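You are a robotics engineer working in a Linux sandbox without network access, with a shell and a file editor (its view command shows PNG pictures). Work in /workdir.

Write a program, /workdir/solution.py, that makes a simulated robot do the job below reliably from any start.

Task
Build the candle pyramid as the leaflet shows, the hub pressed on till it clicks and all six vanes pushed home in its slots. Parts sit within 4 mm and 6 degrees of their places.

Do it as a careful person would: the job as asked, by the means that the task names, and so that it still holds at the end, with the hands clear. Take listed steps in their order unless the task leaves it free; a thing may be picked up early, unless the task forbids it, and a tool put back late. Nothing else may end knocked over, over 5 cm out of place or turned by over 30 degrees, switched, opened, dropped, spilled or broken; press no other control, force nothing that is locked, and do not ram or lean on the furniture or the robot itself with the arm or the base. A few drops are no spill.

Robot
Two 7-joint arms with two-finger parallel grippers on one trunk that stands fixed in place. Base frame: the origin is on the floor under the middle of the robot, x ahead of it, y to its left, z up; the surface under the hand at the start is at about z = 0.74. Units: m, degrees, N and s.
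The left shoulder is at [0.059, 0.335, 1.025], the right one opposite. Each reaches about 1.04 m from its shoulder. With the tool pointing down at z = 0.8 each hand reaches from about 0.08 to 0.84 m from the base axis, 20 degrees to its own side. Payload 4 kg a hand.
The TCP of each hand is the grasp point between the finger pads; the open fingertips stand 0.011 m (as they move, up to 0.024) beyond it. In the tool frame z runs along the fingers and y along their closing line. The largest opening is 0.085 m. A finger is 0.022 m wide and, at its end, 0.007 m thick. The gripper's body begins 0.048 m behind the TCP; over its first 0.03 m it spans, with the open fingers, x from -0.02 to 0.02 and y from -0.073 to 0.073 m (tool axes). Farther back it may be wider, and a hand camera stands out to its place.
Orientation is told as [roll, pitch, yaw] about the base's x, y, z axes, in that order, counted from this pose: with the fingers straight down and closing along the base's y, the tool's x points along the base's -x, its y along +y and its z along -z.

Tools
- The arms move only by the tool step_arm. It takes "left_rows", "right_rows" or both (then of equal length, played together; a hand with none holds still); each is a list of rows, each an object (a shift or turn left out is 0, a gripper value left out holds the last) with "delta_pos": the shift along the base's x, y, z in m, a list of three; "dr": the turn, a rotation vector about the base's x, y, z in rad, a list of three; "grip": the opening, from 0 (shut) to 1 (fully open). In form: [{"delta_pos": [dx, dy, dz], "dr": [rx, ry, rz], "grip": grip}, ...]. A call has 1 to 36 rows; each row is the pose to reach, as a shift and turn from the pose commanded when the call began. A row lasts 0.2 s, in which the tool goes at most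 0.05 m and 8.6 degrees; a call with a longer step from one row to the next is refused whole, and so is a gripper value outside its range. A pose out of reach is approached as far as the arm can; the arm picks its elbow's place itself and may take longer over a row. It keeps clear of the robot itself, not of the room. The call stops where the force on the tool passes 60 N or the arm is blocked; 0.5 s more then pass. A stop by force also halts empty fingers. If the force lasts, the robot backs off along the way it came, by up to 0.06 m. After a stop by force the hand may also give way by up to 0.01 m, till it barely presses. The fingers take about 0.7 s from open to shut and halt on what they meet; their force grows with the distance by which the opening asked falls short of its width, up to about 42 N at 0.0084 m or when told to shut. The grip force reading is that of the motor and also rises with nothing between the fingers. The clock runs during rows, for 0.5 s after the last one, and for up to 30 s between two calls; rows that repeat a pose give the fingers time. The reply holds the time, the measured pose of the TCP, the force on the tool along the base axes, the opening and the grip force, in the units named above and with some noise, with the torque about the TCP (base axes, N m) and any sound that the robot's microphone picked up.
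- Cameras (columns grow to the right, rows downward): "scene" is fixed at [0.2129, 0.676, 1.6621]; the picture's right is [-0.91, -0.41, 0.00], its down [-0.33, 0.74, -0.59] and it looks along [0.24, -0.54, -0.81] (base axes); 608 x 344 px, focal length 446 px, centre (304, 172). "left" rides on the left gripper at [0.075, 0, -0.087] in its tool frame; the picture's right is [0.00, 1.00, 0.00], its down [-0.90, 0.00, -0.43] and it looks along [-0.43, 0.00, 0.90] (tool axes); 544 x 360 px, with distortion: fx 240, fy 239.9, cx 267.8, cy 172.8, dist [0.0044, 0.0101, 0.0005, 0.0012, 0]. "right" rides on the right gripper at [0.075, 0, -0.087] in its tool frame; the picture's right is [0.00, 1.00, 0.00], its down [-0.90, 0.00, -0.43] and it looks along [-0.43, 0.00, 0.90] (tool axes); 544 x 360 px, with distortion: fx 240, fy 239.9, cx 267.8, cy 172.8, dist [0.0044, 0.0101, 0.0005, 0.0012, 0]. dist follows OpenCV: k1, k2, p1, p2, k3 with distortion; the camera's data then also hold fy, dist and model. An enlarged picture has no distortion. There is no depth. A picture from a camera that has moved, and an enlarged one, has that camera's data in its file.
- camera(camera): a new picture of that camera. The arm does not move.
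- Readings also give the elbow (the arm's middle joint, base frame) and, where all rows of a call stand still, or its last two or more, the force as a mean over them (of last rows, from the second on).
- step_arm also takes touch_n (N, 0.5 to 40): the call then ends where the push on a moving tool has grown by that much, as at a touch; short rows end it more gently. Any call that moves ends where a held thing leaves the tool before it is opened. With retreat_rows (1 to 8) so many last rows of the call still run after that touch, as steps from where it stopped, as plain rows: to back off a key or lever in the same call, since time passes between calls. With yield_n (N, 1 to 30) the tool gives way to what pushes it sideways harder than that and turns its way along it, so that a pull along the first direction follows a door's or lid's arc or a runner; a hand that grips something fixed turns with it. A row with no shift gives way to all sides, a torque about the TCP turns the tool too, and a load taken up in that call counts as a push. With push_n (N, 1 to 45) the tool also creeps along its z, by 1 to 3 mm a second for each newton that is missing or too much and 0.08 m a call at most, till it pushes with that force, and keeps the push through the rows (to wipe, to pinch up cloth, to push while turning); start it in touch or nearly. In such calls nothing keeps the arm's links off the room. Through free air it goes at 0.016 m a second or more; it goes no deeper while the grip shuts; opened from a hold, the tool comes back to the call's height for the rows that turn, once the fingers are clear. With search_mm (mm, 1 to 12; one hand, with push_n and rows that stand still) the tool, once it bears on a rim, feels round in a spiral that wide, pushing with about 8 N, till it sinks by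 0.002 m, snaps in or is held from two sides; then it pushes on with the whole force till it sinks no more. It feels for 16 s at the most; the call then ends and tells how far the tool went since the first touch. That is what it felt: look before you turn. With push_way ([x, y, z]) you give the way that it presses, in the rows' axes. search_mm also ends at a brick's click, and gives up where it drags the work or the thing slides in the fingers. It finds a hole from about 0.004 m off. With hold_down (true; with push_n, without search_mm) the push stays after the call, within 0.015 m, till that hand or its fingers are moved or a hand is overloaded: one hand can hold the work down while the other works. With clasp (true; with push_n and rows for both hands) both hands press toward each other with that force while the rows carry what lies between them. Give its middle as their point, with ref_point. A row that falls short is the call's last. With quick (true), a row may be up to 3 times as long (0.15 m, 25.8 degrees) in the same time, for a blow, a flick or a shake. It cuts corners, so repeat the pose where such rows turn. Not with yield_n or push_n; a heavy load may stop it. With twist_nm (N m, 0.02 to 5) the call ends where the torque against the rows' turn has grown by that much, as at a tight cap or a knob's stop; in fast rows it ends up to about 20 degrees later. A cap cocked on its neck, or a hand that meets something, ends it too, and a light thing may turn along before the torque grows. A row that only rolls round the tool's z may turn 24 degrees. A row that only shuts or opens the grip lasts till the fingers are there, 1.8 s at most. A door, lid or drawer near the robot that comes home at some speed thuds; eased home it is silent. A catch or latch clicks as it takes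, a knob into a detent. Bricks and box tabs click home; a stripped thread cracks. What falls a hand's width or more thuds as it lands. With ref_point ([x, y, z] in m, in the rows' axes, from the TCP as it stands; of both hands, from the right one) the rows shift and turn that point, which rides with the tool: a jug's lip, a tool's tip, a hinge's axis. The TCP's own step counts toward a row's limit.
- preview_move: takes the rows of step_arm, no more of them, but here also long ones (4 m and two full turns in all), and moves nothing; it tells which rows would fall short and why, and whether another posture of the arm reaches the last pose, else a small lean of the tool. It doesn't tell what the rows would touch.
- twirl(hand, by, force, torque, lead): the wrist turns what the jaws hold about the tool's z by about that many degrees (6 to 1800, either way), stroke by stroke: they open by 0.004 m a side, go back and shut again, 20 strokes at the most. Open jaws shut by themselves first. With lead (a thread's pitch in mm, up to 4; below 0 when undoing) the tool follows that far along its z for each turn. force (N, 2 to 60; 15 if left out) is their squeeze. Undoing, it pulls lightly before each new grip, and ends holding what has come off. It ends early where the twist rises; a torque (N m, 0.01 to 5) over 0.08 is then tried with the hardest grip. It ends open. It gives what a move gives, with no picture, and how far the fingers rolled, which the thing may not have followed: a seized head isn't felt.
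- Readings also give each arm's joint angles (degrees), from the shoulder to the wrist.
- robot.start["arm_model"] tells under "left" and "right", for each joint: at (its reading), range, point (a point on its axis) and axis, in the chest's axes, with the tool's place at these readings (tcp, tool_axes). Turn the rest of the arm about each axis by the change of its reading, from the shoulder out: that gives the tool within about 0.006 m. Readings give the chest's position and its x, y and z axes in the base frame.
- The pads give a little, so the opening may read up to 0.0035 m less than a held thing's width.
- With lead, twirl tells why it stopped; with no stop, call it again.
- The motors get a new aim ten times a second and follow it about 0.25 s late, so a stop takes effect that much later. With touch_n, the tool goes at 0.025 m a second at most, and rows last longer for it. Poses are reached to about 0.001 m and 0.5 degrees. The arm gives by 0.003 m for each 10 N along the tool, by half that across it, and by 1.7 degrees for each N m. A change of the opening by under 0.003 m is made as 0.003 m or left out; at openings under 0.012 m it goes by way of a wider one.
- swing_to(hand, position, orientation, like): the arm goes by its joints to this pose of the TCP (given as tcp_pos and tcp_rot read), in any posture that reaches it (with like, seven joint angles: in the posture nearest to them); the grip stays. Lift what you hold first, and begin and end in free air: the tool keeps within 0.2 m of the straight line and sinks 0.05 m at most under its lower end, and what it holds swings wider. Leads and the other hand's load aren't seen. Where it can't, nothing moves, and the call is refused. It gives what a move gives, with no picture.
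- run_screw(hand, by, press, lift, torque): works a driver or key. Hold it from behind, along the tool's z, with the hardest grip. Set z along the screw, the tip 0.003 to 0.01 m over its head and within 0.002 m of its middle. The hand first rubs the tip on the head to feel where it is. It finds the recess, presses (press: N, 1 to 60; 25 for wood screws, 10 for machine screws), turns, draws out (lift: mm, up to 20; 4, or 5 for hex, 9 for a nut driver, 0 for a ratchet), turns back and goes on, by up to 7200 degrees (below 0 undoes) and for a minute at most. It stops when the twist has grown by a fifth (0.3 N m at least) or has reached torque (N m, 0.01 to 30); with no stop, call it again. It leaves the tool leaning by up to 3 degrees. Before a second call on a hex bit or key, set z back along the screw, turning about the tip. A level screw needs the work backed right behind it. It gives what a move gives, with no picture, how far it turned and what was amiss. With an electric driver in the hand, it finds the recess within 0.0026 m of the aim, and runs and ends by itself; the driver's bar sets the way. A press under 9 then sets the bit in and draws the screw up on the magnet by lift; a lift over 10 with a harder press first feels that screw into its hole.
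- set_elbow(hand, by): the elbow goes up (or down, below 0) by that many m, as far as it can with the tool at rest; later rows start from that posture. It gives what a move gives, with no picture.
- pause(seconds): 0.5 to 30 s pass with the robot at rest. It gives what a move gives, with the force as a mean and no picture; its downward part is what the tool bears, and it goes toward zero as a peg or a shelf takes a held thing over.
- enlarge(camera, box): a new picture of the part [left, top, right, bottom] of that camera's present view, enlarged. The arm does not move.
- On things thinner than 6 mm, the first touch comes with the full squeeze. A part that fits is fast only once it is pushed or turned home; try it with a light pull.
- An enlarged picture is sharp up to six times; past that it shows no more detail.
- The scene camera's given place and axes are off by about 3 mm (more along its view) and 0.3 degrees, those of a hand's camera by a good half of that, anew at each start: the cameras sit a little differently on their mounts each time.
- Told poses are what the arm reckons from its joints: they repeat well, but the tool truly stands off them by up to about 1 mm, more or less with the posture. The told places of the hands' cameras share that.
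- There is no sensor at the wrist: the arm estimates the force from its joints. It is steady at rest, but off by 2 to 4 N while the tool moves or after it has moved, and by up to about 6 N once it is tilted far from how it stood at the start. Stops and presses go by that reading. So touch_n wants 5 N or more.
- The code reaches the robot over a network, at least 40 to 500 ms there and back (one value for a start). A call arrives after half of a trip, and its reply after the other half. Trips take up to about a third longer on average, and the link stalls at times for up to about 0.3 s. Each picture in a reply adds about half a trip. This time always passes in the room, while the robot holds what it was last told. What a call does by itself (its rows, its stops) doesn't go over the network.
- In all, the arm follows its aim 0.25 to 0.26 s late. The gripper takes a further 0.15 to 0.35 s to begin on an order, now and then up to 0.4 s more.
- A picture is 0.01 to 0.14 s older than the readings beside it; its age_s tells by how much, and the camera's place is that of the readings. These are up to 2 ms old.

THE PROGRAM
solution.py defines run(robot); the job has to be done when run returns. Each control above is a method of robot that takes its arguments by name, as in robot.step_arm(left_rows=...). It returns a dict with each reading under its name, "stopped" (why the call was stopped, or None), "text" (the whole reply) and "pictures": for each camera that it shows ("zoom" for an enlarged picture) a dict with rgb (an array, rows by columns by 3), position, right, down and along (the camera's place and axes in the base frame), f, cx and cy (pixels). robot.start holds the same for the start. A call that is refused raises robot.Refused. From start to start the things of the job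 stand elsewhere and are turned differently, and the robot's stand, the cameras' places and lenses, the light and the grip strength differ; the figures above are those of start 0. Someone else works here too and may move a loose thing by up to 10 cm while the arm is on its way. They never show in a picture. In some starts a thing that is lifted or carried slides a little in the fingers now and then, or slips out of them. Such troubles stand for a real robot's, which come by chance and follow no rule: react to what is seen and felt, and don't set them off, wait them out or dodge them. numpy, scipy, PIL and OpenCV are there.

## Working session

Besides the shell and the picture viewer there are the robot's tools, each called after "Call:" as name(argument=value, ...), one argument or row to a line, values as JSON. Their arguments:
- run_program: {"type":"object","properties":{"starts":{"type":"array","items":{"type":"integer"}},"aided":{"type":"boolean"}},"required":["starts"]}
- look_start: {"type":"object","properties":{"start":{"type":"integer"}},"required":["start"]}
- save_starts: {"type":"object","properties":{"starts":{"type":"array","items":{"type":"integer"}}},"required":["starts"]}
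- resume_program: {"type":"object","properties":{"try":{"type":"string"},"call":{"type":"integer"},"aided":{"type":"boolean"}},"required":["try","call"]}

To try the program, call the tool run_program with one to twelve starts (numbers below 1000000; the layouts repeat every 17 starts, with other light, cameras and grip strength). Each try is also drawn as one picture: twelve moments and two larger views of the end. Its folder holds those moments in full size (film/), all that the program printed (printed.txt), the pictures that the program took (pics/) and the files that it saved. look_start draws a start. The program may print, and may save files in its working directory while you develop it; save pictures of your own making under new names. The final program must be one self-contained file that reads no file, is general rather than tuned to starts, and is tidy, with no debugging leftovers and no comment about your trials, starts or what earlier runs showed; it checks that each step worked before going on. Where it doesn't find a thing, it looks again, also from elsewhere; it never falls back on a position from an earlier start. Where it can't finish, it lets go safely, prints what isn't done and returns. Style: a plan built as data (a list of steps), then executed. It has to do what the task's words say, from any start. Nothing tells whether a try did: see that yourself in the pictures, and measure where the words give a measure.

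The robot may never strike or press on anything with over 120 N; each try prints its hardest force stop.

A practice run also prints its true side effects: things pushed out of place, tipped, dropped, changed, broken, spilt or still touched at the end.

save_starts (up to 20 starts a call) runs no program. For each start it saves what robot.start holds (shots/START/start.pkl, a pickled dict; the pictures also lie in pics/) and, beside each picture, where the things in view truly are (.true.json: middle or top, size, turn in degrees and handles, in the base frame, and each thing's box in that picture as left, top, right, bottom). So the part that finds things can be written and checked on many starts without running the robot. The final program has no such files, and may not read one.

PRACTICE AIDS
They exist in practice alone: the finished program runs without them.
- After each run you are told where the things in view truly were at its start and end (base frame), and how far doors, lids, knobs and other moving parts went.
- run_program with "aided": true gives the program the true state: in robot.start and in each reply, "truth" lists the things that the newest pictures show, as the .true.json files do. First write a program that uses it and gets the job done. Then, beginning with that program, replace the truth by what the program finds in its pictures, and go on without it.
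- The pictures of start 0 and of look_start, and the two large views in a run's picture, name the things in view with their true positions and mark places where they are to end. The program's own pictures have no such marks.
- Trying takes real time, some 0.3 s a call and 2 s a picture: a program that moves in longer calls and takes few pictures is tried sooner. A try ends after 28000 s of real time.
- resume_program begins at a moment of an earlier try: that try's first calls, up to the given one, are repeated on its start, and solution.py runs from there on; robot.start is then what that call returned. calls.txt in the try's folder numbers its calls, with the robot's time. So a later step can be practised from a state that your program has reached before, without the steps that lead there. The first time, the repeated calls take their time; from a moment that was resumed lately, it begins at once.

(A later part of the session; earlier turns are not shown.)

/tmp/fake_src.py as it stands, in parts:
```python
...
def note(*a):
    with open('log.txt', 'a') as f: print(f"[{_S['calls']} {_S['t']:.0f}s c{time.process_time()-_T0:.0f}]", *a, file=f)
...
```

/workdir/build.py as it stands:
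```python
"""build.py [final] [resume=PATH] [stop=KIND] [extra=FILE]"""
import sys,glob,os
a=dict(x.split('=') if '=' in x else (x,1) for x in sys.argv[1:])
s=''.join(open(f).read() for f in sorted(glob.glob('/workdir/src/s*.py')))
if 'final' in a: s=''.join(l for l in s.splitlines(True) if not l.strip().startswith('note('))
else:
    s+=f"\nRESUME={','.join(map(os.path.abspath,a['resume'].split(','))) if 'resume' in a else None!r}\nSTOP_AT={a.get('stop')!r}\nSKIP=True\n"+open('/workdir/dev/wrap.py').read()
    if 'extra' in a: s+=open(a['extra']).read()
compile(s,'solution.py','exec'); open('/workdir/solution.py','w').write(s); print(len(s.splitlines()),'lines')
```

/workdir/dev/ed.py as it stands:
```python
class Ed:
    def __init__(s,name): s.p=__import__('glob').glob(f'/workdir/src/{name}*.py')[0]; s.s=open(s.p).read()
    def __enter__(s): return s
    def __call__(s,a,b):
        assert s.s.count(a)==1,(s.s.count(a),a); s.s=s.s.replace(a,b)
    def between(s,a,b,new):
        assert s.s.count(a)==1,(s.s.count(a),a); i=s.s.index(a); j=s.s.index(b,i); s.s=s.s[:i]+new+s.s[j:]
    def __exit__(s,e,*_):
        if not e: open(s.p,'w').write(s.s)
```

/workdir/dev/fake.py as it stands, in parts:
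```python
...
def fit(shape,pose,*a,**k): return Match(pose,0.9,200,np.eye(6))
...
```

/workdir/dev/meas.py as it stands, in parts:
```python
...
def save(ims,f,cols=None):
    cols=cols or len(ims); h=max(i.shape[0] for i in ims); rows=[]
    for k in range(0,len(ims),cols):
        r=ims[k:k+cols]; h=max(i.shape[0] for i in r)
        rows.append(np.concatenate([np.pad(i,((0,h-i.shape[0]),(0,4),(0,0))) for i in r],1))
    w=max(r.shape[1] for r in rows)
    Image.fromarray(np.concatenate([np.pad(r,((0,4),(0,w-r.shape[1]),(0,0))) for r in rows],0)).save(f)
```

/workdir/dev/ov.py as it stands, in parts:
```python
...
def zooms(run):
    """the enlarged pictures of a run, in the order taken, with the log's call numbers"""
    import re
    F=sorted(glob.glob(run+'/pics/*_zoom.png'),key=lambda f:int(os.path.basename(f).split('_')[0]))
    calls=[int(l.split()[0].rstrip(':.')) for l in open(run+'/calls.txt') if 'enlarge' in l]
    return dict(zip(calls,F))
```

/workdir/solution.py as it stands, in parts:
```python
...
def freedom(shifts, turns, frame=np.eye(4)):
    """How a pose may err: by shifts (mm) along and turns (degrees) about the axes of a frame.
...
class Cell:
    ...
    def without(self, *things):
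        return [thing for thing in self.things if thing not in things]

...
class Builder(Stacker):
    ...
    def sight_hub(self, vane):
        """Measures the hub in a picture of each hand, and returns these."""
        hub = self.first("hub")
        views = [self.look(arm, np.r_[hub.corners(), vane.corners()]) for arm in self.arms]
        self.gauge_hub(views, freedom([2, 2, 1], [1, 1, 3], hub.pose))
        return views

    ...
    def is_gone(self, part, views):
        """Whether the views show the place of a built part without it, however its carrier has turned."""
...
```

```bash
cd /workdir; grep -n "def measure" -A45 src/s6_cell.py src/s8_job.py | cut -c1-170 | head -120; cat src/s7_plan.py | head -80
```

```text
src/s6_cell.py:230:    def measure(self, thing, views, loose, reach=0.005, or_else=(), firm=None):
src/s6_cell.py-231-        """Fits a thing anew, from other poses as well if it fits poorly, and tells whether it was there.
src/s6_cell.py-232-
src/s6_cell.py-233-        A fit within the firm freedom, if one is given, is preferred unless it is clearly worse.
src/s6_cell.py-234-        """
src/s6_cell.py-235-        others = self.without(thing)
src/s6_cell.py-236-        best = fit(thing.shape, thing.pose, views, loose, others, reach)
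src/s6_cell.py-237-        for pose in or_else if best.quality < WELL_SEEN else ():
src/s6_cell.py-238-            match = fit(thing.shape, pose, views, loose, others, reach)
src/s6_cell.py-239-            best = match if match.quality > best.quality + 0.05 else best
src/s6_cell.py-240-        if firm is not None:
src/s6_cell.py-241-            match = fit(thing.shape, thing.pose, views, firm, others, 0.004)
src/s6_cell.py-242-            best = match if match.quality > max(best.quality * 0.8, SEEN) else best
src/s6_cell.py-243-        if best.quality >= SEEN:
src/s6_cell.py-244-            self.relocate(thing, best.pose)
src/s6_cell.py-245-        return best.quality >= SEEN
src/s6_cell.py-246-
src/s6_cell.py-247-    def locate(self, thing, views):
src/s6_cell.py-248-        """Finds a thing in wide views, and takes what it carries along in the model."""
src/s6_cell.py-249-        riders = [rider for rider in self.things if rider.host is thing or (rider.built and thing.kind == "base")]
src/s6_cell.py-250-        load = [(rider.shape, inverse(thing.pose) @ rider.pose) for rider in riders if not rider.built]
src/s6_cell.py-251-        known = self.without(thing, *riders)
src/s6_cell.py-252-        guesses = search(thing.kind, views, self.room, known + self.decoys, load, 0.3 if thing.kind in FURNITURE else 0.15)
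src/s6_cell.py-253-        if not guesses:
src/s6_cell.py-254-            self.decoys = []
src/s6_cell.py-255-            raise Trouble(f"no {thing.kind} is to be seen")
src/s6_cell.py-256-        if thing.kind in FURNITURE:
src/s6_cell.py-257-            fits = [fit(thing.shape, pose, views, freedom([4, 4, 0.5], [0.1, 0.1, 2], pose), known, 0.012)
src/s6_cell.py-258-                    for pose in (thing.pose, *guesses[:6])]
src/s6_cell.py-259-            best = max(fits, key=lambda match: match.quality + 0.03 * (match is fits[0]))
src/s6_cell.py-260-            if best.quality < 0.2 and not self.surveyed and self.failures < 3:
src/s6_cell.py-261-                raise Trouble(f"the {thing.kind} is not where it seemed to be")
src/s6_cell.py-262-            guesses = [best.pose]
src/s6_cell.py-263-        if thing.kind == "base":
src/s6_cell.py-264-            guesses = sorted((guesses[0] @ turn("z", yaw) for yaw in range(0, 360, 90)),
src/s6_cell.py-265-                             key=lambda pose: angle(pose[:3, 0], thing.pose[:3, 0]))
src/s6_cell.py-266-        self.relocate(thing, guesses[0])
src/s6_cell.py-267-        thing.sure = thing.kind in FURNITURE
src/s6_cell.py-268-
src/s6_cell.py-269-    def spot(self, kind, views):
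src/s6_cell.py-270-        """Adds a thing of a kind that the views show and that is not known yet, with what is kept on it."""
src/s6_cell.py-271-        thing = Thing(kind, np.eye(4))
src/s6_cell.py-272-        self.things += [Thing(name, pose, host=thing) for name, pose in KEPT.get(kind, ())]
src/s6_cell.py-273-        self.locate(thing, views)
src/s6_cell.py-274-        self.things.append(thing)
src/s6_cell.py-275-


# ---------------------------------------------------------------- grasps and seats

APPROACH, LIFT = 0.07, 0.035
ROOM_TO_GRASP, ROOM_TO_LET_GO = 0.018, 0.01

Grasp = collections.namedtuple("Grasp", "pose width cost room sink", defaults=[0.0, ROOM_TO_GRASP, 0.0])
Step = collections.namedtuple("Step", "kind host seats depth pushes hover closes_in", defaults=[(), 0.034, ()])


def along_axis(height, width, depth, leans, cost=0.0):
    """Grasps across a round part at a height of its axis, which lies that deep beyond the TCP.

    Those cost more in which the hand's camera sees the part end on.
    """
    return [Grasp(backed(shift(0, 0, height * MM) @ leaning(0, lean), depth * MM), width * MM,
                  cost + abs(lean) / 45 + 1.5 * (15 < lean < 65)) for lean in leans]


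def by_faces(x, y, slope, cost=0.0):
    """A grasp of a vane by its faces with the camera on top. At a slope under 90 it comes from the wide end's side."""
    pose = shift(x * MM, y * MM, 0) @ turn("z", slope - 90) @ turn("x", -90) @ FINGERS_DOWN @ turn("z", 180 * (slope > 90))
    return Grasp(backed(pose, 5 * MM), 3 * MM, cost)


def on_tips(yaw, lean, opening):
    """The tool's pose in which the lowest corner of its fingertips is at the origin."""
    return leaning(yaw, lean) @ shift(np.sign(lean) * 11 * MM, 0, -fingertip(opening))


def by_edges(pose):
    """Grasps of a vane that lies about flat, with a level closing line. The fingertips sink on till they bear.

    Where it is propped up, they reach farther round it.
    """
    roll = np.degrees(np.arctan2(pose[2, 1], pose[2, 2]))
    level, slant = turn("x", -roll), np.radians(wrapped(roll, 180))
    return [Grasp(level @ shift(x * MM, 0, -(width / 2 * abs(np.sin(slant)) + deeper) * MM) @ on_tips(yaw, lean, width * MM),
                  width * MM, cost + abs(lean) / 6 + (not deeper), sink=0.004)
            for x, width, cost in ((10, 10, 0), (42, 31, 0.5), (94, 47, 3)) if abs(slant) < 1
            for yaw in (0, 180) for lean in (0, -12, 12, -25, 25) for deeper in (0, 4)]


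SLANTS = (-75, -60, -45, -30, -20, 20, 30, 45, 60, 75)
GRASPS = {
    "turntable": along_axis(165, 6, 10, (0, -20, 20)) + along_axis(120, 6, 14, (-60, -45, 45, 60), 1),
    "tree": along_axis(49, 32, 10, SLANTS) + along_axis(49, 32, 18, SLANTS, 1.5),
    "skep": along_axis(18, 29, 14, SLANTS) + along_axis(17, 29, 18, SLANTS, 0.5) + along_axis(22, 28, 18, SLANTS, 1.5),
    "post": along_axis(144, 17, 5, (0,)) + along_axis(110, 14, 21, (-60, 60, 75, 90), 1),
    "candle": along_axis(48, 14, 10, (0, -12, -24, 12)) + along_axis(50, 14, 22, (-75, -60, 60, 75), 1),
    "cross": [Grasp(backed(shift(0, 0, 5.5 * MM) @ leaning(45, 0), depth * MM), 44 * MM, cost)
              for depth, cost in ((13, 0), (18, 1))],
    "hub": along_axis(34.5, 18, 14, (0,)) + along_axis(38, 18, 16, (-60, -45, 45, 60), 1),
    "vane": [by_faces(84, 14, 50), by_faces(86, 13, 38, 0.5), by_faces(82, 14, 62, 0.5), by_faces(86, 15, 74, 2),
             by_faces(90, 16, 84, 3)],
}

# Poses of the shut fingers with their side at a vane's end, the surest first.
# The end meets them a little off their middle, toward which it moves as the arm gives.
PUSHERS = [by_faces(VANE_LENGTH, 0, slope).pose @ shift(-10.5 * MM, 2 * MM, -13 * MM) for slope in (81, 77, 72, 66, 60, 50)]

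# Holds on the knob of the hub once it is on. Leaning, a hand reaches farther.
KNOB = 18 * MM
HOLDS = [hold for lean in (0, -12, 12, -24) for hold in along_axis(34.5 + abs(lean) / 5, KNOB / MM, 14, (lean,), abs(lean) / 30)]

# Grasps that only serve to lift a part that lies awkwardly, for the other hand or for a better place.
LIFTS = {
    "turntable": along_axis(90, 6, 18, (-90, -70, 70, 90)),
    "tree": along_axis(49, 32, 16, (0, -95, 95, -120, 120)) + along_axis(20, 14, 21, (-105, -85, 85, 105)),
    "skep": along_axis(22, 28, 17, (0, -95, 95, -120, 120)),
    "post": along_axis(70, 14, 21, (-90, 90)),
    "candle": along_axis(16, 14, 22, (-90, 90)),
    "hub": along_axis(11, 62, 8, (-135, -110, -90, 90, 110, 135, 160, 180)),
    "cross": [],
    "vane": [by_faces(48, 18, slope, 1) for slope in (100, 115, 130)],
}


def lifts(kind, pose):
```

```bash
cd /workdir/dev && cat > /tmp/e1.py <<'EOF'
from ed import Ed
with Ed('s8') as r:
    r('''    def is_gone(self, part, views):
        """Whether the views show the place of a built part without its colour or its edges, however its carrier has turned."""
''','''    def is_gone(self, part, views, by_outline=False):
        """Whether the views show the place of a built part without its colour (or its outline), however its carrier has turned."""
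''')
    r('''                match = fit(part.shape, pose, views, freedom([2] * 3, [2] * 3, pose), self.without(part), 0.007)
                if match.count < 60 or match.quality > 0.27:
                    return False
''','''                if not by_outline:
                    return False
                match = fit(part.shape, pose, views, freedom([2] * 3, [2] * 3, pose), self.without(part), 0.007)
                if match.count < 60 or match.quality > 0.27:
                    return False
''')
    r('''            if self.is_gone(vane, self.sight_hub(vane)):''','''            if self.is_gone(vane, self.sight_hub(vane), by_outline=True):''')
EOF
PYTHONPATH=. python3 /tmp/e1.py && cd .. && python3 build.py final && cp solution.py dev/solution_067.py && grep -c "note(" solution.py; awk 'length>140' solution.py | wc -l; wc -l solution.py; python3 -m pyflakes solution.py 2>&1 | head; diff dev/solution_065.py solution.py; cd dev; (time timeout 100 python3 fake.py L3) 2>&1 | tail -8
```

```text
2589 lines
0
0
2589 solution.py
python3.13: No module named pyflakes
1587c1587
<                (33, 41, 41, 44, 41, 45, 45, 45), hover=0.02)],
---
>                (12, 12, 16, 16, 20, 20, 26, 32), hover=0.02)],
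1865c1865
< # A vane that firm pushes move no farther counts as home if it is measured this near to it.
---
> # A vane that pushes move no farther counts as home if it is measured this near to it.
1874a1875,1881
> def wiggle(vane, seat):
>     """Shifts that lead the end of a drooping vane onto the line of its slot, and twice round that."""
>     droop = carry(inverse(seat) @ vane, [VANE_LENGTH * MM, 0, 0]) * [0, 1, 1]
>     return [seat[:3, :3] @ (3 * MM * np.sin(np.pi * share) * turn("x", 720 * share)[:3, 2] - droop * min(4 * share, 1))
>             for share in np.linspace(0, 1, 25)[1:]]
> 
> 
2282,2284d2288
<             if vane.built and (not self.second_tries or self.is_gone(vane, views)):
<                 self.things.remove(vane)
<                 self.second_tries = []
2302c2306
<     def press(self, arm, goal, way, limit):
---
>     def press(self, arm, goal, way, limit, shifts=()):
2306c2310,2311
<         The pushing hand yields to a force from the side. Returns the push that was reached.
---
>         The pushing hand yields to a force from the side. Once at the limit, it runs through the shifts, if any, and pushes on.
>         Returns the push that was reached.
2313c2318
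<             if left < 0.001 or push > limit:
---
>             if left < 0.001 or (push > limit and not shifts):
2319c2324,2328
<             if self.step({hand: [aim] * 2 for hand, aim in aims.items()})["stopped"]:
---
>             rows = {hand: [aim] * 2 for hand, aim in aims.items()}
>             if push > limit:
>                 rows = {arm: [moved(arm.pose, by) for by in shifts], holder: [holder.pose] * len(shifts)}
>                 goal, shifts = moved(goal, shifts[-1]), ()
>             if self.step(rows)["stopped"]:
2322,2323c2331,2332
<             for hand, aim in aims.items():
<                 given[hand] += np.concatenate(between(hand.pose, aim))
---
>             for hand, poses in rows.items():
>                 given[hand] += np.concatenate(between(hand.pose, poses[-1]))
2357a2367
>         A vane jams unless it is straight, and a hard push that skids off shakes the figures down, so it is wiggled under a light one.
2368,2369c2378,2380
<                 push = self.press(arm, moved(arm.pose, -vane.pose[:3, 0] * (left + 0.022)), -vane.pose[:3, 0], force)
<                 if push > 12:
---
>                 out, shifts = self.way_out(step, slot), wiggle(vane.pose, self.seat_pose(step, slot))
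>                 borne = self.press(arm, moved(arm.pose, -out * (left + 0.02)), -out, force, shifts) > 0.7 * force
>                 if borne:
2371c2382
<                 self.slide(arm, moved(arm.pose, vane.pose[:3, 0] * 0.02))
---
>                 self.slide(arm, moved(arm.pose, out * 0.02))
2373c2384
<                 if push > 22 and (left < 0.0005 or (attempt and before - 0.0004 < left < HOME)):
---
>                 if borne and (left < 0.0005 or (attempt and before - 0.0004 < left < HOME)):
2426a2438,2441
>             if self.is_gone(vane, self.sight_hub(vane), by_outline=True):
>                 self.things.remove(vane)
>                 self.second_tries = []
>                 raise Trouble("a vane has fallen out of its slot")
2458,2459c2473,2474
<     def is_gone(self, part, views):
<         """Whether the views show the place of a built part without its colour or its edges, however its carrier has turned."""
---
>     def is_gone(self, part, views, by_outline=False):
>         """Whether the views show the place of a built part without its colour (or its outline), however its carrier has turned."""
2464a2480,2481
>                 if not by_outline:
>                     return False
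L3 ok sim 1801s cpu 66s grasps 20

real	1m7.499s
user	1m6.198s
sys	0m0.272s
```

Call:
run_program(
  starts=[174,175,176,177,178,179,180,181,182,183],
)

```text
start 174: the program ran to its end; ended at 1586 s after 896 calls; force stops 0; side effects: none; picture: runs/067_start174/film.png
truly, at the start (base frame, m): pyramid base middle [0.364, -0.021, 0.758], turned 4.0 degrees; pyramid turntable middle [0.529, 0.501, 0.838], turned 177.0 degrees; skep figure middle [0.461, 0.327, 0.777], turned 151.0 degrees; apple tree figure middle [0.578, 0.134, 0.773], turned 6.0 degrees; turned post middle [0.38, 0.407, 0.844], turned -89.0 degrees; beeswax candle middle [0.295, 0.405, 0.79], turned -89.0 degrees; turned post middle [0.381, 0.343, 0.844], turned -89.0 degrees; beeswax candle middle [0.296, 0.341, 0.79], turned -89.0 degrees; turned post middle [0.382, 0.279, 0.844], turned -89.0 degrees; beeswax candle middle [0.297, 0.277, 0.79], turned -89.0 degrees; turned post middle [0.384, 0.215, 0.844], turned -89.0 degrees; beeswax candle middle [0.299, 0.213, 0.79], turned -89.0 degrees; pyramid cross middle [0.546, -0.365, 0.77], turned -93.0 degrees; pyramid vane middle [0.453, -0.258, 0.771], turned -93.0 degrees; pyramid vane middle [0.447, -0.383, 0.771], turned -93.0 degrees; pyramid vane middle [0.407, -0.256, 0.771], turned -93.0 degrees
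truly, at the end (base frame, m): pyramid base middle [0.365, -0.021, 0.758], turned 4.0 degrees; pyramid turntable middle [0.365, -0.021, 0.862], turned -176.0 degrees; skep figure middle [0.335, -0.023, 0.805], turned 102.0 degrees; apple tree figure middle [0.395, -0.019, 0.815], turned -96.0 degrees; turned post middle [0.36, 0.047, 0.845], turned -98.0 degrees; beeswax candle middle [0.306, -0.088, 0.793], turned 124.0 degrees; turned post middle [0.297, -0.025, 0.845], turned -116.0 degrees; beeswax candle middle [0.297, 0.038, 0.793], turned 76.0 degrees; turned post middle [0.369, -0.089, 0.845], turned -131.0 degrees; beeswax candle middle [0.424, 0.046, 0.793], turned -26.0 degrees; turned post middle [0.433, -0.017, 0.845], turned -41.0 degrees; beeswax candle middle [0.432, -0.08, 0.793], turned -56.0 degrees; pyramid cross middle [0.365, -0.021, 0.925], turned -86.0 degrees; pyramid vane middle [0.327, 0.034, 0.961], turned 125.0 degrees; pyramid vane middle [0.299, -0.026, 0.961], turned -175.0 degrees; pyramid vane middle [0.403, -0.075, 0.961], turned -55.0 degrees

start 175: the program ran to its end; ended at 1337 s after 809 calls; force stops 0; side effects: none; picture: runs/067_start175/film.png
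truly, at the start (base frame, m): pyramid base middle [0.403, -0.027, 0.758], turned 180.0 degrees; pyramid turntable middle [0.456, 0.428, 0.844], turned 12.0 degrees; skep figure middle [0.55, 0.136, 0.777], turned -61.0 degrees; apple tree figure middle [0.346, 0.418, 0.773], turned -105.0 degrees; turned post middle [0.419, 0.338, 0.844], turned -91.0 degrees; beeswax candle middle [0.334, 0.34, 0.79], turned -91.0 degrees; turned post middle [0.418, 0.274, 0.844], turned -91.0 degrees; beeswax candle middle [0.333, 0.276, 0.79], turned -91.0 degrees; turned post middle [0.417, 0.21, 0.844], turned -91.0 degrees; beeswax candle middle [0.332, 0.212, 0.79], turned -91.0 degrees; turned post middle [0.416, 0.146, 0.844], turned -91.0 degrees; beeswax candle middle [0.331, 0.148, 0.79], turned -91.0 degrees; pyramid cross middle [0.497, -0.35, 0.77], turned -81.0 degrees; pyramid vane middle [0.385, -0.264, 0.771], turned -81.0 degrees; pyramid vane middle [0.404, -0.388, 0.771], turned -81.0 degrees; pyramid vane middle [0.338, -0.271, 0.771], turned -81.0 degrees
truly, at the end (base frame, m): pyramid base middle [0.404, -0.026, 0.758], turned 180.0 degrees; pyramid turntable middle [0.404, -0.027, 0.862], turned 1.0 degrees; skep figure middle [0.374, -0.027, 0.805], turned 102.0 degrees; apple tree figure middle [0.434, -0.026, 0.815], turned -108.0 degrees; turned post middle [0.336, -0.025, 0.845], turned -58.0 degrees; beeswax candle middle [0.34, -0.089, 0.793], turned 131.0 degrees; turned post middle [0.403, -0.094, 0.845], turned -76.0 degrees; beeswax candle middle [0.342, 0.036, 0.793], turned 75.0 degrees; turned post middle [0.404, 0.042, 0.845], turned -75.0 degrees; beeswax candle middle [0.466, -0.089, 0.793], turned -43.0 degrees; turned post middle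 [0.471, -0.027, 0.845], turned -46.0 degrees; beeswax candle middle [0.467, 0.036, 0.793], turned -30.0 degrees; pyramid cross middle [0.404, -0.026, 0.926], turned -91.0 degrees; pyramid vane middle [0.337, -0.027, 0.961], turned 180.0 degrees; pyramid vane middle [0.37, -0.084, 0.961], turned -120.0 degrees; pyramid vane middle [0.47, -0.027, 0.961], turned 0.0 degrees

start 176: the program ran to its end; ended at 1703 s after 878 calls; force stops 0; side effects: none; picture: runs/067_start176/film.png
truly, at the start (base frame, m): pyramid base middle [0.529, -0.121, 0.758], turned -99.0 degrees; pyramid turntable middle [0.619, 0.348, 0.844], turned 111.0 degrees; skep figure middle [0.282, 0.125, 0.753], turned 63.0 degrees; apple tree figure middle [0.299, 0.035, 0.773], turned -37.0 degrees; turned post middle [0.428, 0.317, 0.844], turned -85.0 degrees; beeswax candle middle [0.343, 0.31, 0.79], turned -85.0 degrees; turned post middle [0.433, 0.253, 0.844], turned -85.0 degrees; beeswax candle middle [0.348, 0.246, 0.79], turned -85.0 degrees; turned post middle [0.438, 0.189, 0.844], turned -85.0 degrees; beeswax candle middle [0.354, 0.182, 0.79], turned -85.0 degrees; turned post middle [0.444, 0.126, 0.844], turned -85.0 degrees; beeswax candle middle [0.359, 0.119, 0.79], turned -85.0 degrees; pyramid cross middle [0.601, -0.451, 0.77], turned -92.0 degrees; pyramid vane middle [0.506, -0.346, 0.771], turned -92.0 degrees; pyramid vane middle [0.502, -0.471, 0.771], turned -92.0 degrees; pyramid vane middle [0.459, -0.345, 0.771], turned -92.0 degrees
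truly, at the end (base frame, m): pyramid base middle [0.53, -0.121, 0.758], turned -99.0 degrees; pyramid turntable middle [0.53, -0.12, 0.862], turned 173.0 degrees; skep figure middle [0.501, -0.116, 0.805], turned -84.0 degrees; apple tree figure middle [0.561, -0.124, 0.815], turned -32.0 degrees; turned post middle [0.464, -0.11, 0.845], turned -55.0 degrees; beeswax candle middle [0.458, -0.173, 0.793], turned -114.0 degrees; turned post middle [0.52, -0.188, 0.845], turned -99.0 degrees; beeswax candle middle [0.479, -0.048, 0.793], turned 36.0 degrees; turned post middle [0.542, -0.054, 0.845], turned -115.0 degrees; beeswax candle middle [0.603, -0.069, 0.793], turned -10.0 degrees; turned post middle [0.598, -0.132, 0.845], turned -145.0 degrees; beeswax candle middle [0.583, -0.193, 0.793], turned -84.0 degrees; pyramid cross middle [0.53, -0.121, 0.926], turned -99.0 degrees; pyramid vane middle [0.572, -0.068, 0.961], turned 51.0 degrees; pyramid vane middle [0.596, -0.13, 0.961], turned -9.0 degrees; pyramid vane middle [0.555, -0.182, 0.961], turned -69.0 degrees

start 177: the program ran to its end; ended at 1479 s after 804 calls; force stops 0; side effects: none; picture: runs/067_start177/film.png
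truly, at the start (base frame, m): pyramid base middle [0.494, -0.046, 0.758], turned -90.0 degrees; pyramid turntable middle [0.58, 0.416, 0.838], turned -159.0 degrees; skep figure middle [0.387, 0.419, 0.762], turned -13.0 degrees; apple tree figure middle [0.292, 0.091, 0.773], turned 45.0 degrees; turned post middle [0.465, 0.339, 0.844], turned -88.0 degrees; beeswax candle middle [0.38, 0.336, 0.79], turned -88.0 degrees; turned post middle [0.467, 0.275, 0.844], turned -88.0 degrees; beeswax candle middle [0.382, 0.272, 0.79], turned -88.0 degrees; turned post middle [0.469, 0.211, 0.844], turned -88.0 degrees; beeswax candle middle [0.384, 0.208, 0.79], turned -88.0 degrees; turned post middle [0.471, 0.147, 0.844], turned -88.0 degrees; beeswax candle middle [0.386, 0.144, 0.79], turned -88.0 degrees; pyramid cross middle [0.553, -0.369, 0.77], turned -95.0 degrees; pyramid vane middle [0.465, -0.259, 0.771], turned -95.0 degrees; pyramid vane middle [0.454, -0.383, 0.771], turned -95.0 degrees; pyramid vane middle [0.418, -0.255, 0.771], turned -95.0 degrees
truly, at the end (base frame, m): pyramid base middle [0.494, -0.046, 0.758], turned -90.0 degrees; pyramid turntable middle [0.494, -0.046, 0.862], turned 0.0 degrees; skep figure middle [0.524, -0.046, 0.805], turned 8.0 degrees; apple tree figure middle [0.464, -0.045, 0.815], turned -103.0 degrees; turned post middle [0.427, -0.046, 0.845], turned -75.0 degrees; beeswax candle middle [0.431, 0.017, 0.793], turned 30.0 degrees; turned post middle [0.494, 0.022, 0.845], turned -75.0 degrees; beeswax candle middle [0.431, -0.109, 0.793], turned 135.0 degrees; turned post middle [0.495, -0.114, 0.845], turned -135.0 degrees; beeswax candle middle [0.557, 0.017, 0.793], turned -15.0 degrees; turned post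 middle [0.563, -0.046, 0.845], turned -46.0 degrees; beeswax candle middle [0.558, -0.108, 0.793], turned -75.0 degrees; pyramid cross middle [0.494, -0.047, 0.925], turned -90.0 degrees; pyramid vane middle [0.528, -0.103, 0.96], turned -59.0 degrees; pyramid vane middle [0.461, -0.103, 0.961], turned -120.0 degrees; pyramid vane middle [0.461, 0.012, 0.961], turned 120.0 degrees

start 178: the program ran to its end; ended at 1523 s after 935 calls; force stops 0; side effects: none; picture: runs/067_start178/film.png
truly, at the start (base frame, m): pyramid base middle [0.497, 0.001, 0.758], turned -88.0 degrees; pyramid turntable middle [0.659, 0.404, 0.844], turned 149.0 degrees; skep figure middle [0.696, 0.275, 0.753], turned 91.0 degrees; apple tree figure middle [0.6, 0.142, 0.752], turned 144.0 degrees; turned post middle [0.472, 0.387, 0.844], turned -80.0 degrees; beeswax candle middle [0.388, 0.373, 0.79], turned -80.0 degrees; turned post middle [0.483, 0.324, 0.844], turned -80.0 degrees; beeswax candle middle [0.399, 0.31, 0.79], turned -80.0 degrees; turned post middle [0.494, 0.261, 0.844], turned -80.0 degrees; beeswax candle middle [0.41, 0.247, 0.79], turned -80.0 degrees; turned post middle [0.504, 0.198, 0.844], turned -80.0 degrees; beeswax candle middle [0.42, 0.183, 0.79], turned -80.0 degrees; pyramid cross middle [0.581, -0.33, 0.77], turned -73.0 degrees; pyramid vane middle [0.458, -0.261, 0.771], turned -73.0 degrees; pyramid vane middle [0.494, -0.38, 0.771], turned -73.0 degrees; pyramid vane middle [0.413, -0.274, 0.771], turned -73.0 degrees
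truly, at the end (base frame, m): pyramid base middle [0.498, 0.001, 0.758], turned -88.0 degrees; pyramid turntable middle [0.498, 0.001, 0.862], turned 3.0 degrees; skep figure middle [0.468, 0.0, 0.805], turned 134.0 degrees; apple tree figure middle [0.528, 0.002, 0.815], turned 12.0 degrees; turned post middle [0.431, -0.001, 0.845], turned -73.0 degrees; beeswax candle middle [0.434, 0.063, 0.793], turned 32.0 degrees; turned post middle [0.497, 0.07, 0.845], turned -59.0 degrees; beeswax candle middle [0.437, -0.064, 0.793], turned 136.0 degrees; turned post middle [0.501, -0.067, 0.845], turned -133.0 degrees; beeswax candle middle [0.56, 0.066, 0.793], turned -13.0 degrees; turned post middle [0.567, 0.003, 0.845], turned -28.0 degrees; beeswax candle middle [0.563, -0.06, 0.793], turned -59.0 degrees; pyramid cross middle [0.499, 0.001, 0.926], turned -88.0 degrees; pyramid vane middle [0.529, 0.06, 0.961], turned 62.0 degrees; pyramid vane middle [0.565, 0.003, 0.961], turned 2.0 degrees; pyramid vane middle [0.463, 0.057, 0.961], turned 122.0 degrees

start 179: the program ran to its end; ended at 1936 s after 956 calls; force stops 0; side effects: none; picture: runs/067_start179/film.png
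truly, at the start (base frame, m): pyramid base middle [0.493, 0.055, 0.758], turned -89.0 degrees; pyramid turntable middle [0.667, 0.446, 0.844], turned -128.0 degrees; skep figure middle [0.4, 0.529, 0.753], turned 174.0 degrees; apple tree figure middle [0.313, 0.034, 0.773], turned 179.0 degrees; turned post middle [0.472, 0.46, 0.844], turned -91.0 degrees; beeswax candle middle [0.387, 0.461, 0.79], turned -91.0 degrees; turned post middle [0.471, 0.396, 0.844], turned -91.0 degrees; beeswax candle middle [0.386, 0.397, 0.79], turned -91.0 degrees; turned post middle [0.471, 0.332, 0.844], turned -91.0 degrees; beeswax candle middle [0.386, 0.333, 0.79], turned -91.0 degrees; turned post middle [0.47, 0.268, 0.844], turned -91.0 degrees; beeswax candle middle [0.385, 0.269, 0.79], turned -91.0 degrees; pyramid cross middle [0.539, -0.278, 0.77], turned -95.0 degrees; pyramid vane middle [0.451, -0.167, 0.771], turned -95.0 degrees; pyramid vane middle [0.439, -0.292, 0.771], turned -95.0 degrees; pyramid vane middle [0.404, -0.163, 0.771], turned -95.0 degrees
truly, at the end (base frame, m): pyramid base middle [0.496, 0.056, 0.758], turned -89.0 degrees; pyramid turntable middle [0.497, 0.056, 0.862], turned -176.0 degrees; skep figure middle [0.527, 0.057, 0.805], turned -139.0 degrees; apple tree figure middle [0.467, 0.054, 0.815], turned 60.0 degrees; turned post middle [0.564, 0.058, 0.845], turned -59.0 degrees; beeswax candle middle [0.56, -0.006, 0.793], turned -134.0 degrees; turned post middle [0.498, -0.012, 0.845], turned 151.0 degrees; beeswax candle middle [0.558, 0.12, 0.793], turned -43.0 degrees; turned post middle [0.428, 0.054, 0.845], turned -44.0 degrees; beeswax candle middle [0.432, 0.118, 0.793], turned 16.0 degrees; turned post middle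 [0.495, 0.124, 0.845], turned -88.0 degrees; beeswax candle middle [0.434, -0.009, 0.793], turned 121.0 degrees; pyramid cross middle [0.497, 0.056, 0.925], turned -89.0 degrees; pyramid vane middle [0.528, 0.114, 0.961], turned 61.0 degrees; pyramid vane middle [0.462, 0.112, 0.961], turned 121.0 degrees; pyramid vane middle [0.465, -0.003, 0.961], turned -119.0 degrees

start 180: the program ran to its end; ended at 1930 s after 927 calls; force stops 0; side effects: none; picture: runs/067_start180/film.png
truly, at the start (base frame, m): pyramid base middle [0.427, -0.039, 0.758], turned -90.0 degrees; pyramid turntable middle [0.604, 0.412, 0.838], turned 118.0 degrees; skep figure middle [0.591, 0.093, 0.753], turned -163.0 degrees; apple tree figure middle [0.532, 0.229, 0.767], turned 13.0 degrees; turned post middle [0.432, 0.385, 0.844], turned -110.0 degrees; beeswax candle middle [0.352, 0.414, 0.79], turned -110.0 degrees; turned post middle [0.41, 0.325, 0.844], turned -110.0 degrees; beeswax candle middle [0.33, 0.353, 0.79], turned -110.0 degrees; turned post middle [0.388, 0.264, 0.844], turned -110.0 degrees; beeswax candle middle [0.308, 0.293, 0.79], turned -110.0 degrees; turned post middle [0.367, 0.204, 0.844], turned -110.0 degrees; beeswax candle middle [0.287, 0.233, 0.79], turned -110.0 degrees; pyramid cross middle [0.544, -0.398, 0.77], turned -94.0 degrees; pyramid vane middle [0.453, -0.29, 0.771], turned -94.0 degrees; pyramid vane middle [0.445, -0.415, 0.771], turned -94.0 degrees; pyramid vane middle [0.406, -0.287, 0.771], turned -94.0 degrees
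truly, at the end (base frame, m): pyramid base middle [0.428, -0.038, 0.758], turned -90.0 degrees; pyramid turntable middle [0.428, -0.038, 0.862], turned -2.0 degrees; skep figure middle [0.398, -0.037, 0.805], turned 152.0 degrees; apple tree figure middle [0.458, -0.04, 0.815], turned -127.0 degrees; turned post middle [0.428, 0.029, 0.845], turned -150.0 degrees; beeswax candle middle [0.491, 0.024, 0.793], turned -61.0 degrees; turned post middle [0.428, -0.107, 0.845], turned -105.0 degrees; beeswax candle middle [0.365, 0.024, 0.793], turned 44.0 degrees; turned post middle [0.36, -0.038, 0.845], turned -75.0 degrees; beeswax candle middle [0.365, -0.102, 0.793], turned 119.0 degrees; turned post middle [0.496, -0.038, 0.845], turned 164.0 degrees; beeswax candle middle [0.491, -0.101, 0.793], turned -60.0 degrees; pyramid cross middle [0.428, -0.039, 0.926], turned -90.0 degrees; pyramid vane middle [0.362, -0.04, 0.961], turned -179.0 degrees; pyramid vane middle [0.396, -0.097, 0.961], turned -119.0 degrees; pyramid vane middle [0.495, -0.037, 0.961], turned 1.0 degrees

start 181: the program ran to its end; ended at 1550 s after 878 calls; force stops 0; side effects: none; picture: runs/067_start181/film.png
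truly, at the start (base frame, m): pyramid base middle [0.538, -0.015, 0.758], turned -97.0 degrees; pyramid turntable middle [0.656, 0.431, 0.859], turned -107.0 degrees; skep figure middle [0.302, 0.394, 0.753], turned -119.0 degrees; apple tree figure middle [0.576, 0.105, 0.752], turned -92.0 degrees; turned post middle [0.493, 0.421, 0.844], turned -98.0 degrees; beeswax candle middle [0.409, 0.433, 0.79], turned -98.0 degrees; turned post middle [0.484, 0.357, 0.844], turned -98.0 degrees; beeswax candle middle [0.4, 0.37, 0.79], turned -98.0 degrees; turned post middle [0.474, 0.294, 0.844], turned -98.0 degrees; beeswax candle middle [0.39, 0.306, 0.79], turned -98.0 degrees; turned post middle [0.465, 0.231, 0.844], turned -98.0 degrees; beeswax candle middle [0.381, 0.243, 0.79], turned -98.0 degrees; pyramid cross middle [0.5, -0.335, 0.77], turned -91.0 degrees; pyramid vane middle [0.405, -0.231, 0.771], turned -91.0 degrees; pyramid vane middle [0.402, -0.356, 0.771], turned -91.0 degrees; pyramid vane middle [0.358, -0.23, 0.771], turned -91.0 degrees
truly, at the end (base frame, m): pyramid base middle [0.539, -0.015, 0.758], turned -97.0 degrees; pyramid turntable middle [0.539, -0.015, 0.862], turned 173.0 degrees; skep figure middle [0.509, -0.011, 0.805], turned 43.0 degrees; apple tree figure middle [0.569, -0.019, 0.815], turned -80.0 degrees; turned post middle [0.607, -0.023, 0.845], turned -66.0 degrees; beeswax candle middle [0.609, 0.04, 0.793], turned -51.0 degrees; turned post middle [0.547, 0.052, 0.845], turned -35.0 degrees; beeswax candle middle [0.484, 0.054, 0.793], turned 11.0 degrees; turned post middle [0.472, -0.008, 0.845], turned -52.0 degrees; beeswax candle middle [0.47, -0.071, 0.793], turned 99.0 degrees; turned post middle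 [0.532, -0.083, 0.845], turned -141.0 degrees; beeswax candle middle [0.595, -0.085, 0.793], turned -95.0 degrees; pyramid cross middle [0.54, -0.016, 0.926], turned -97.0 degrees; pyramid vane middle [0.578, 0.038, 0.961], turned 54.0 degrees; pyramid vane middle [0.512, 0.046, 0.961], turned 114.0 degrees; pyramid vane middle [0.5, -0.069, 0.961], turned -126.0 degrees

start 182: the program ran to its end; ended at 1542 s after 932 calls; force stops 0; side effects: none; picture: runs/067_start182/film.png
truly, at the start (base frame, m): pyramid base middle [0.52, 0.037, 0.758], turned -97.0 degrees; pyramid turntable middle [0.612, 0.336, 0.859], turned 18.0 degrees; skep figure middle [0.322, 0.498, 0.762], turned -177.0 degrees; apple tree figure middle [0.437, 0.471, 0.773], turned -127.0 degrees; turned post middle [0.46, 0.419, 0.844], turned -86.0 degrees; beeswax candle middle [0.375, 0.413, 0.79], turned -86.0 degrees; turned post middle [0.465, 0.355, 0.844], turned -86.0 degrees; beeswax candle middle [0.38, 0.349, 0.79], turned -86.0 degrees; turned post middle [0.47, 0.291, 0.844], turned -86.0 degrees; beeswax candle middle [0.385, 0.285, 0.79], turned -86.0 degrees; turned post middle [0.475, 0.228, 0.844], turned -86.0 degrees; beeswax candle middle [0.39, 0.221, 0.79], turned -86.0 degrees; pyramid cross middle [0.515, -0.34, 0.77], turned -110.0 degrees; pyramid vane middle [0.458, -0.211, 0.771], turned -110.0 degrees; pyramid vane middle [0.415, -0.329, 0.771], turned -110.0 degrees; pyramid vane middle [0.413, -0.195, 0.771], turned -110.0 degrees
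truly, at the end (base frame, m): pyramid base middle [0.522, 0.037, 0.758], turned -97.0 degrees; pyramid turntable middle [0.522, 0.037, 0.862], turned -7.0 degrees; skep figure middle [0.552, 0.033, 0.805], turned -168.0 degrees; apple tree figure middle [0.492, 0.041, 0.815], turned -20.0 degrees; turned post middle [0.514, -0.03, 0.845], turned -97.0 degrees; beeswax candle middle [0.468, 0.107, 0.793], turned 8.0 degrees; turned post middle [0.455, 0.045, 0.845], turned -52.0 degrees; beeswax candle middle [0.452, -0.018, 0.793], turned 113.0 degrees; turned post middle [0.531, 0.104, 0.845], turned -128.0 degrees; beeswax candle middle [0.577, -0.033, 0.793], turned -82.0 degrees; turned post middle [0.59, 0.029, 0.845], turned -37.0 degrees; beeswax candle middle [0.593, 0.092, 0.793], turned -22.0 degrees; pyramid cross middle [0.522, 0.037, 0.925], turned -97.0 degrees; pyramid vane middle [0.455, 0.044, 0.961], turned 174.0 degrees; pyramid vane middle [0.495, 0.097, 0.961], turned 114.0 degrees; pyramid vane middle [0.561, 0.091, 0.961], turned 54.0 degrees

start 183: the program ran to its end; ended at 1461 s after 888 calls; force stops 0; side effects: none; picture: runs/067_start183/film.png
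truly, at the start (base frame, m): pyramid base middle [0.417, -0.049, 0.758], turned 8.0 degrees; pyramid turntable middle [0.505, 0.381, 0.844], turned 126.0 degrees; skep figure middle [0.45, 0.228, 0.777], turned -35.0 degrees; apple tree figure middle [0.364, 0.4, 0.773], turned 89.0 degrees; turned post middle [0.405, 0.336, 0.844], turned -90.0 degrees; beeswax candle middle [0.32, 0.336, 0.79], turned -90.0 degrees; turned post middle [0.405, 0.272, 0.844], turned -90.0 degrees; beeswax candle middle [0.32, 0.272, 0.79], turned -90.0 degrees; turned post middle [0.405, 0.208, 0.844], turned -90.0 degrees; beeswax candle middle [0.32, 0.208, 0.79], turned -90.0 degrees; turned post middle [0.405, 0.144, 0.844], turned -90.0 degrees; beeswax candle middle [0.32, 0.144, 0.79], turned -90.0 degrees; pyramid cross middle [0.462, -0.437, 0.77], turned -112.0 degrees; pyramid vane middle [0.41, -0.306, 0.771], turned -112.0 degrees; pyramid vane middle [0.363, -0.422, 0.771], turned -112.0 degrees; pyramid vane middle [0.366, -0.289, 0.771], turned -112.0 degrees
truly, at the end (base frame, m): pyramid base middle [0.418, -0.049, 0.758], turned 8.0 degrees; pyramid turntable middle [0.418, -0.048, 0.862], turned -84.0 degrees; skep figure middle [0.415, -0.019, 0.805], turned 137.0 degrees; apple tree figure middle [0.421, -0.078, 0.815], turned -70.0 degrees; turned post middle [0.351, -0.058, 0.845], turned -82.0 degrees; beeswax candle middle [0.348, 0.004, 0.793], turned 68.0 degrees; turned post middle [0.408, 0.019, 0.845], turned -51.0 degrees; beeswax candle middle [0.365, -0.12, 0.793], turned 143.0 degrees; turned post middle [0.428, -0.116, 0.845], turned -141.0 degrees; beeswax candle middle [0.472, 0.023, 0.793], turned -7.0 degrees; turned post middle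 [0.486, -0.039, 0.845], turned -36.0 degrees; beeswax candle middle [0.489, -0.101, 0.793], turned -51.0 degrees; pyramid cross middle [0.419, -0.049, 0.925], turned -82.0 degrees; pyramid vane middle [0.47, -0.007, 0.961], turned 39.0 degrees; pyramid vane middle [0.408, 0.017, 0.961], turned 99.0 degrees; pyramid vane middle [0.428, -0.114, 0.961], turned -81.0 degrees
```

```bash
cd /workdir; cmp solution.py dev/solution_067.py && echo same; for s in 174 175 176 177 178 179 180 181 182 183; do echo "$s: [$(cat runs/067_start$s/printed.txt)]"; done; cd dev; cat fin.py | head -40; echo ----; cat fin3.py | head -40; echo ----; cat fin5.py | head -40; nproc
```

```text
same
174: []
175: []
176: []
177: []
178: []
179: []
180: []
181: []
182: []
183: []
"""fin.py RUN..: rebuilds the finished pyramid and the last four views of final builds -> /tmp/fin_RUN.pkl"""
from ov import *
from multiprocessing import Pool
P={s.kind:s for s in PLAN}
def model(base,ttyaw,hub):
    B=Thing('base',base); tt=Thing('turntable',upright(*(base@P['turntable'].seats[0])[:3,3],ttyaw),host=B)
    T=[B,tt]+[Thing(k,base@s,host=B) for k in('post','candle','cross') for s in P[k].seats]+[Thing(k,tt.pose@s,host=tt) for k,s in zip(('tree','skep'),FIGURE_SEATS)]
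    if hub is not None:
        H=Thing('hub',hub,host=tt); T+=[H]+[Thing('vane',hub@s,host=H) for s in P['vane'].seats]
    for t in T[1:]: t.built=True
    return T
def views(name,ks_sides,E):
    Z=zooms('/workdir/runs/'+name); out=[]
    for k,side in ks_sides:
        j=json.load(open(Z[k][:-3]+'json')); j['rgb']=np.array(Image.open(Z[k]).convert('RGB')); v=pview(j,.03 if k>100 else .085); v.side=side; v.n=k; v.camera=v.told@E.get(side,np.eye(4)); out.append(v)
    return out
def one(name):
    ks=sorted(zooms('/workdir/runs/'+name)); sides=['left']*4+['right']*4
    S=views(name,zip(ks[:8],sides),{}); room=Room(S); C=views(name,zip(ks[8:16],sides),{})
    g=search('base',S,room,[]); b=max((fit(SHAPES['base'],p,S,freedom([4,4,.5],[.1,.1,2],p),[],.012) for p in g[:6]),key=lambda m:m.quality).pose
    B,E=mounting_errors(b,{'left':C[:4],'right':C[4:]})
    last=list(zip(ks[-4:],sides[2:6])); W=views(name,last,E)
    def tr(p): T=model(p,0,None); return fit(SHAPES['base'],p,W,freedom([4,4,.5],[.1,.1,2],p),T[1:],.01)
    m=max((tr(p) for p in [B]+shifted_about(B,.008,.016)),key=lambda m:m.quality); B=m.pose
    h=upright(*(B@P['turntable'].seats[0]@P['hub'].seats[0])[:3,3],0); h=max((fit(SHAPES['hub'],p,W,freedom([3,3,.5],[1,1,1],h),[],.007) for p in [h]+shifted_about(h,.005)),key=lambda m:m.quality).pose
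    v=max((fit(SHAPES['vane'],p,W,freedom([.7]*3,[1,2.2,2.2],p),[],.007) for p in (h@turn('z',y)@P['vane'].seats[0] for y in range(0,60,5))),key=lambda m:m.quality)
    h=h@turn('z',heading(v.pose[:3,0])-heading(h[:3,0]))
    def tq(y): T=model(B,y,h); t=[t for t in T if t.kind=='tree'][0]; f=fit(t.shape,t.pose,W,freedom([2]*3,[2]*3,t.pose),[o for o in T if o is not t],.007); return f.quality,heading((f.pose-B)[:3,3])
    q,y=max(tq(heading(B[:3,0])+k*90) for k in range(4))
    print(name,'base q %.2f'%m.quality,B[:2,3],'vane q %.2f tree q %.2f off %.1f'%(v.quality,q,wrapped(y-heading(B[:3,0]),90)),flush=True)
    pickle.dump((B,y,h,E,last,room.__dict__),open('/tmp/fin_%s.pkl'%name,'wb'))
def load_fin(name):
    B,y,h,E,last,r=pickle.load(open('/tmp/fin_%s.pkl'%name,'rb')); room=Room.__new__(Room); room.__dict__=r
    return B,y,h,views(name,last,E),room
if __name__=='__main__':
    with Pool(2) as p: p.map(one,sys.argv[1:])
----
from fin import *
def three(name):
    B,y,h,W,room=load_fin(name)
    b=Builder.__new__(Builder); b.room=room; b.things=model(B,y,h); b.arms=[]
    t0=time.time()
    print(name,[t.kind for t in b.things if t.kind in('tree','skep','candle','vane','post') and b.is_gone(t,W)],'%.1fs'%(time.time()-t0),flush=True)
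with Pool(2) as p: p.map(three,sys.argv[1:])
----
from fin import *
def five(name):
    B,y,h,E,last,r=pickle.load(open('/tmp/fin_%s.pkl'%name,'rb')); ks=sorted(zooms('/workdir/runs/'+name)); o=[name[4:]]
    W4=views(name,last,E)
    for W in (W4,):
        h=fit(SHAPES['hub'],h,W,freedom([2,2,1],[1,1,1],h),[],.005).pose; T=model(B,y,h); d=[]
        for t in T:
            if t.kind=='vane':
                m=max((fit(t.shape,t.pose@shift(x*MM),W,freedom([2.5,1,1],[2,3,3],t.pose@shift(.01)),[q for q in T if q is not t],.007) for x in (0,5)),key=lambda m:m.quality)
                d.append('%5.1f(%.2f)'%((inverse(t.pose)@m.pose)[0,3]/MM,m.quality))
        o+=d
    print(' '.join(o),flush=True)
with Pool(2) as p: p.map(five,sys.argv[1:])
2
```

```bash
cd /workdir/dev; R=$(for s in 174 175 176 177 178 179 180 181 182 183; do echo 067_start$s; done); ls ../runs/067_start174 ../runs/067_start174/film; timeout 200 python3 fin.py $R; timeout 60 python3 fin5.py $R
```

```text
../runs/067_start174:
calls.txt
film
film.png
pics
printed.txt
solution.py

../runs/067_start174/film:
00_0s.png
01_34s.png
02_110s.png
03_170s.png
04_255s.png
05_363s.png
06_559s.png
07_767s.png
08_944s.png
09_1103s.png
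10_1359s.png
11_1586s.png
067_start174 base q 0.34 [ 0.3628 -0.0213] vane q 0.47 tree q 0.58 off 2.5
067_start176 base q 0.44 [ 0.5311 -0.1211] vane q 0.38 tree q 0.55 off 1.5
067_start175 base q 0.39 [ 0.4045 -0.0252] vane q 0.54 tree q 0.68 off -0.8
067_start177 base q 0.41 [ 0.4938 -0.0458] vane q 0.52 tree q 0.70 off -2.6
067_start178 base q 0.45 [0.4982 0.0018] vane q 0.49 tree q 0.69 off 1.0
067_start180 base q 0.43 [ 0.4283 -0.0391] vane q 0.53 tree q 0.63 off -0.2
067_start179 base q 0.49 [0.4961 0.056 ] vane q 0.46 tree q 0.73 off 1.1
067_start181 base q 0.43 [ 0.5399 -0.0144] vane q 0.40 tree q 0.65 off 0.8
067_start182 base q 0.47 [0.5213 0.0367] vane q 0.40 tree q 0.62 off -0.3
067_start183 base q 0.41 [ 0.4178 -0.0487] vane q 0.49 tree q 0.63 off -0.9
start176  -0.1(0.58)  -0.6(0.58)  -0.0(0.69)   0.3(0.66)   0.1(0.55)  -0.4(0.61)
start174  -0.0(0.69)  -0.7(0.61)  -0.8(0.71)  -2.3(0.75)  -1.1(0.63)   0.7(0.52)
start175   0.2(0.56)  -0.3(0.63)  -0.1(0.69)   0.6(0.71)  -0.2(0.67)   0.4(0.58)
start177   0.2(0.67)   0.2(0.66)   0.8(0.77)   0.0(0.67)   0.1(0.54)   0.4(0.63)
start178  -0.4(0.66)   0.5(0.61)  -0.1(0.77)  -0.3(0.79)   0.3(0.75)  -0.6(0.64)
start180   0.2(0.64)   0.4(0.62)   0.5(0.69)   0.3(0.77)  -0.5(0.71)   0.1(0.67)
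start179  -0.1(0.68)   0.6(0.72)  -0.7(0.70)  -1.1(0.64)   0.4(0.61)   0.4(0.64)
start181  -0.1(0.62)  -0.1(0.83)  -0.2(0.76)  -0.3(0.69)   0.3(0.69)   0.1(0.65)
start182  -0.2(0.61)  -0.1(0.62)   0.1(0.69)  -0.5(0.67)  -0.0(0.51)   0.2(0.57)
start183   0.6(0.62)   0.4(0.74)   0.6(0.75)   0.3(0.73)   0.2(0.63)   0.2(0.69)
```

```bash
cd /workdir/dev; cat > /tmp/mont.py <<'EOF'
from ov import *
ims=[]
for s in range(174,184):
    Z=zooms('/workdir/runs/067_start%d'%s); k=sorted(Z)[-1]
    im=Image.open(Z[k]).convert('RGB'); im.thumbnail((480,400)); ims.append(im)
M=Image.new('RGB',(480*4,400*3))
from PIL import ImageDraw
for i,im in enumerate(ims):
    M.paste(im,(480*(i%4),400*(i//4))); ImageDraw.Draw(M).text((480*(i%4)+4,400*(i//4)+4),str(174+i),fill=(255,0,0))
M.save('/workdir/dev/pics/end067.png')
EOF
PYTHONPATH=. python3 /tmp/mont.py; for s in 174 175 176 177 178 179 180 181 182 183; do echo $s $(grep -ci click ../runs/067_start$s/calls.txt) $(grep -ci thud ../runs/067_start$s/calls.txt) $(grep -ci "left the\|leaves\|slip" ../runs/067_start$s/calls.txt); done; sed -n 100,104p ../runs/067_start174/calls.txt | cut -c1-250; grep -n "click" ../solution.py
```

```text
174 0 0 0
175 0 0 0
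176 0 0 0
177 0 0 0
178 0 0 0
179 0 0 0
180 0 0 0
181 0 0 0
182 0 0 0
183 0 0 0
100 253.0 s step_arm
101 254.9 s step_arm
102 257.5 s step_arm
103 257.7 s enlarge
104 260.1 s step_arm
2163:            self.flaws.append("the hub's click")Traceback (most recent call last):
  File "/tmp/mont.py", line 1, in <module>
    from ov import *
  File "/workdir/dev/ov.py", line 2, in <module>
    from lib import *
  File "/workdir/dev/lib.py", line 5, in <module>
    exec(compile(_src,'/tmp/core_src.py','exec'))
    ~~~~^^^^^^^^^^^^^^^^^^^^^^^^^^^^^^^^^^^^^^^^^
  File "/tmp/core_src.py", line 13, in <module>
    import cv2
ModuleNotFoundError: No module named 'cv2'
```

View /workdir/dev/pics/end067.png

```text
The path /workdir/dev/pics/end067.png does not exist. Please provide a valid path.
```

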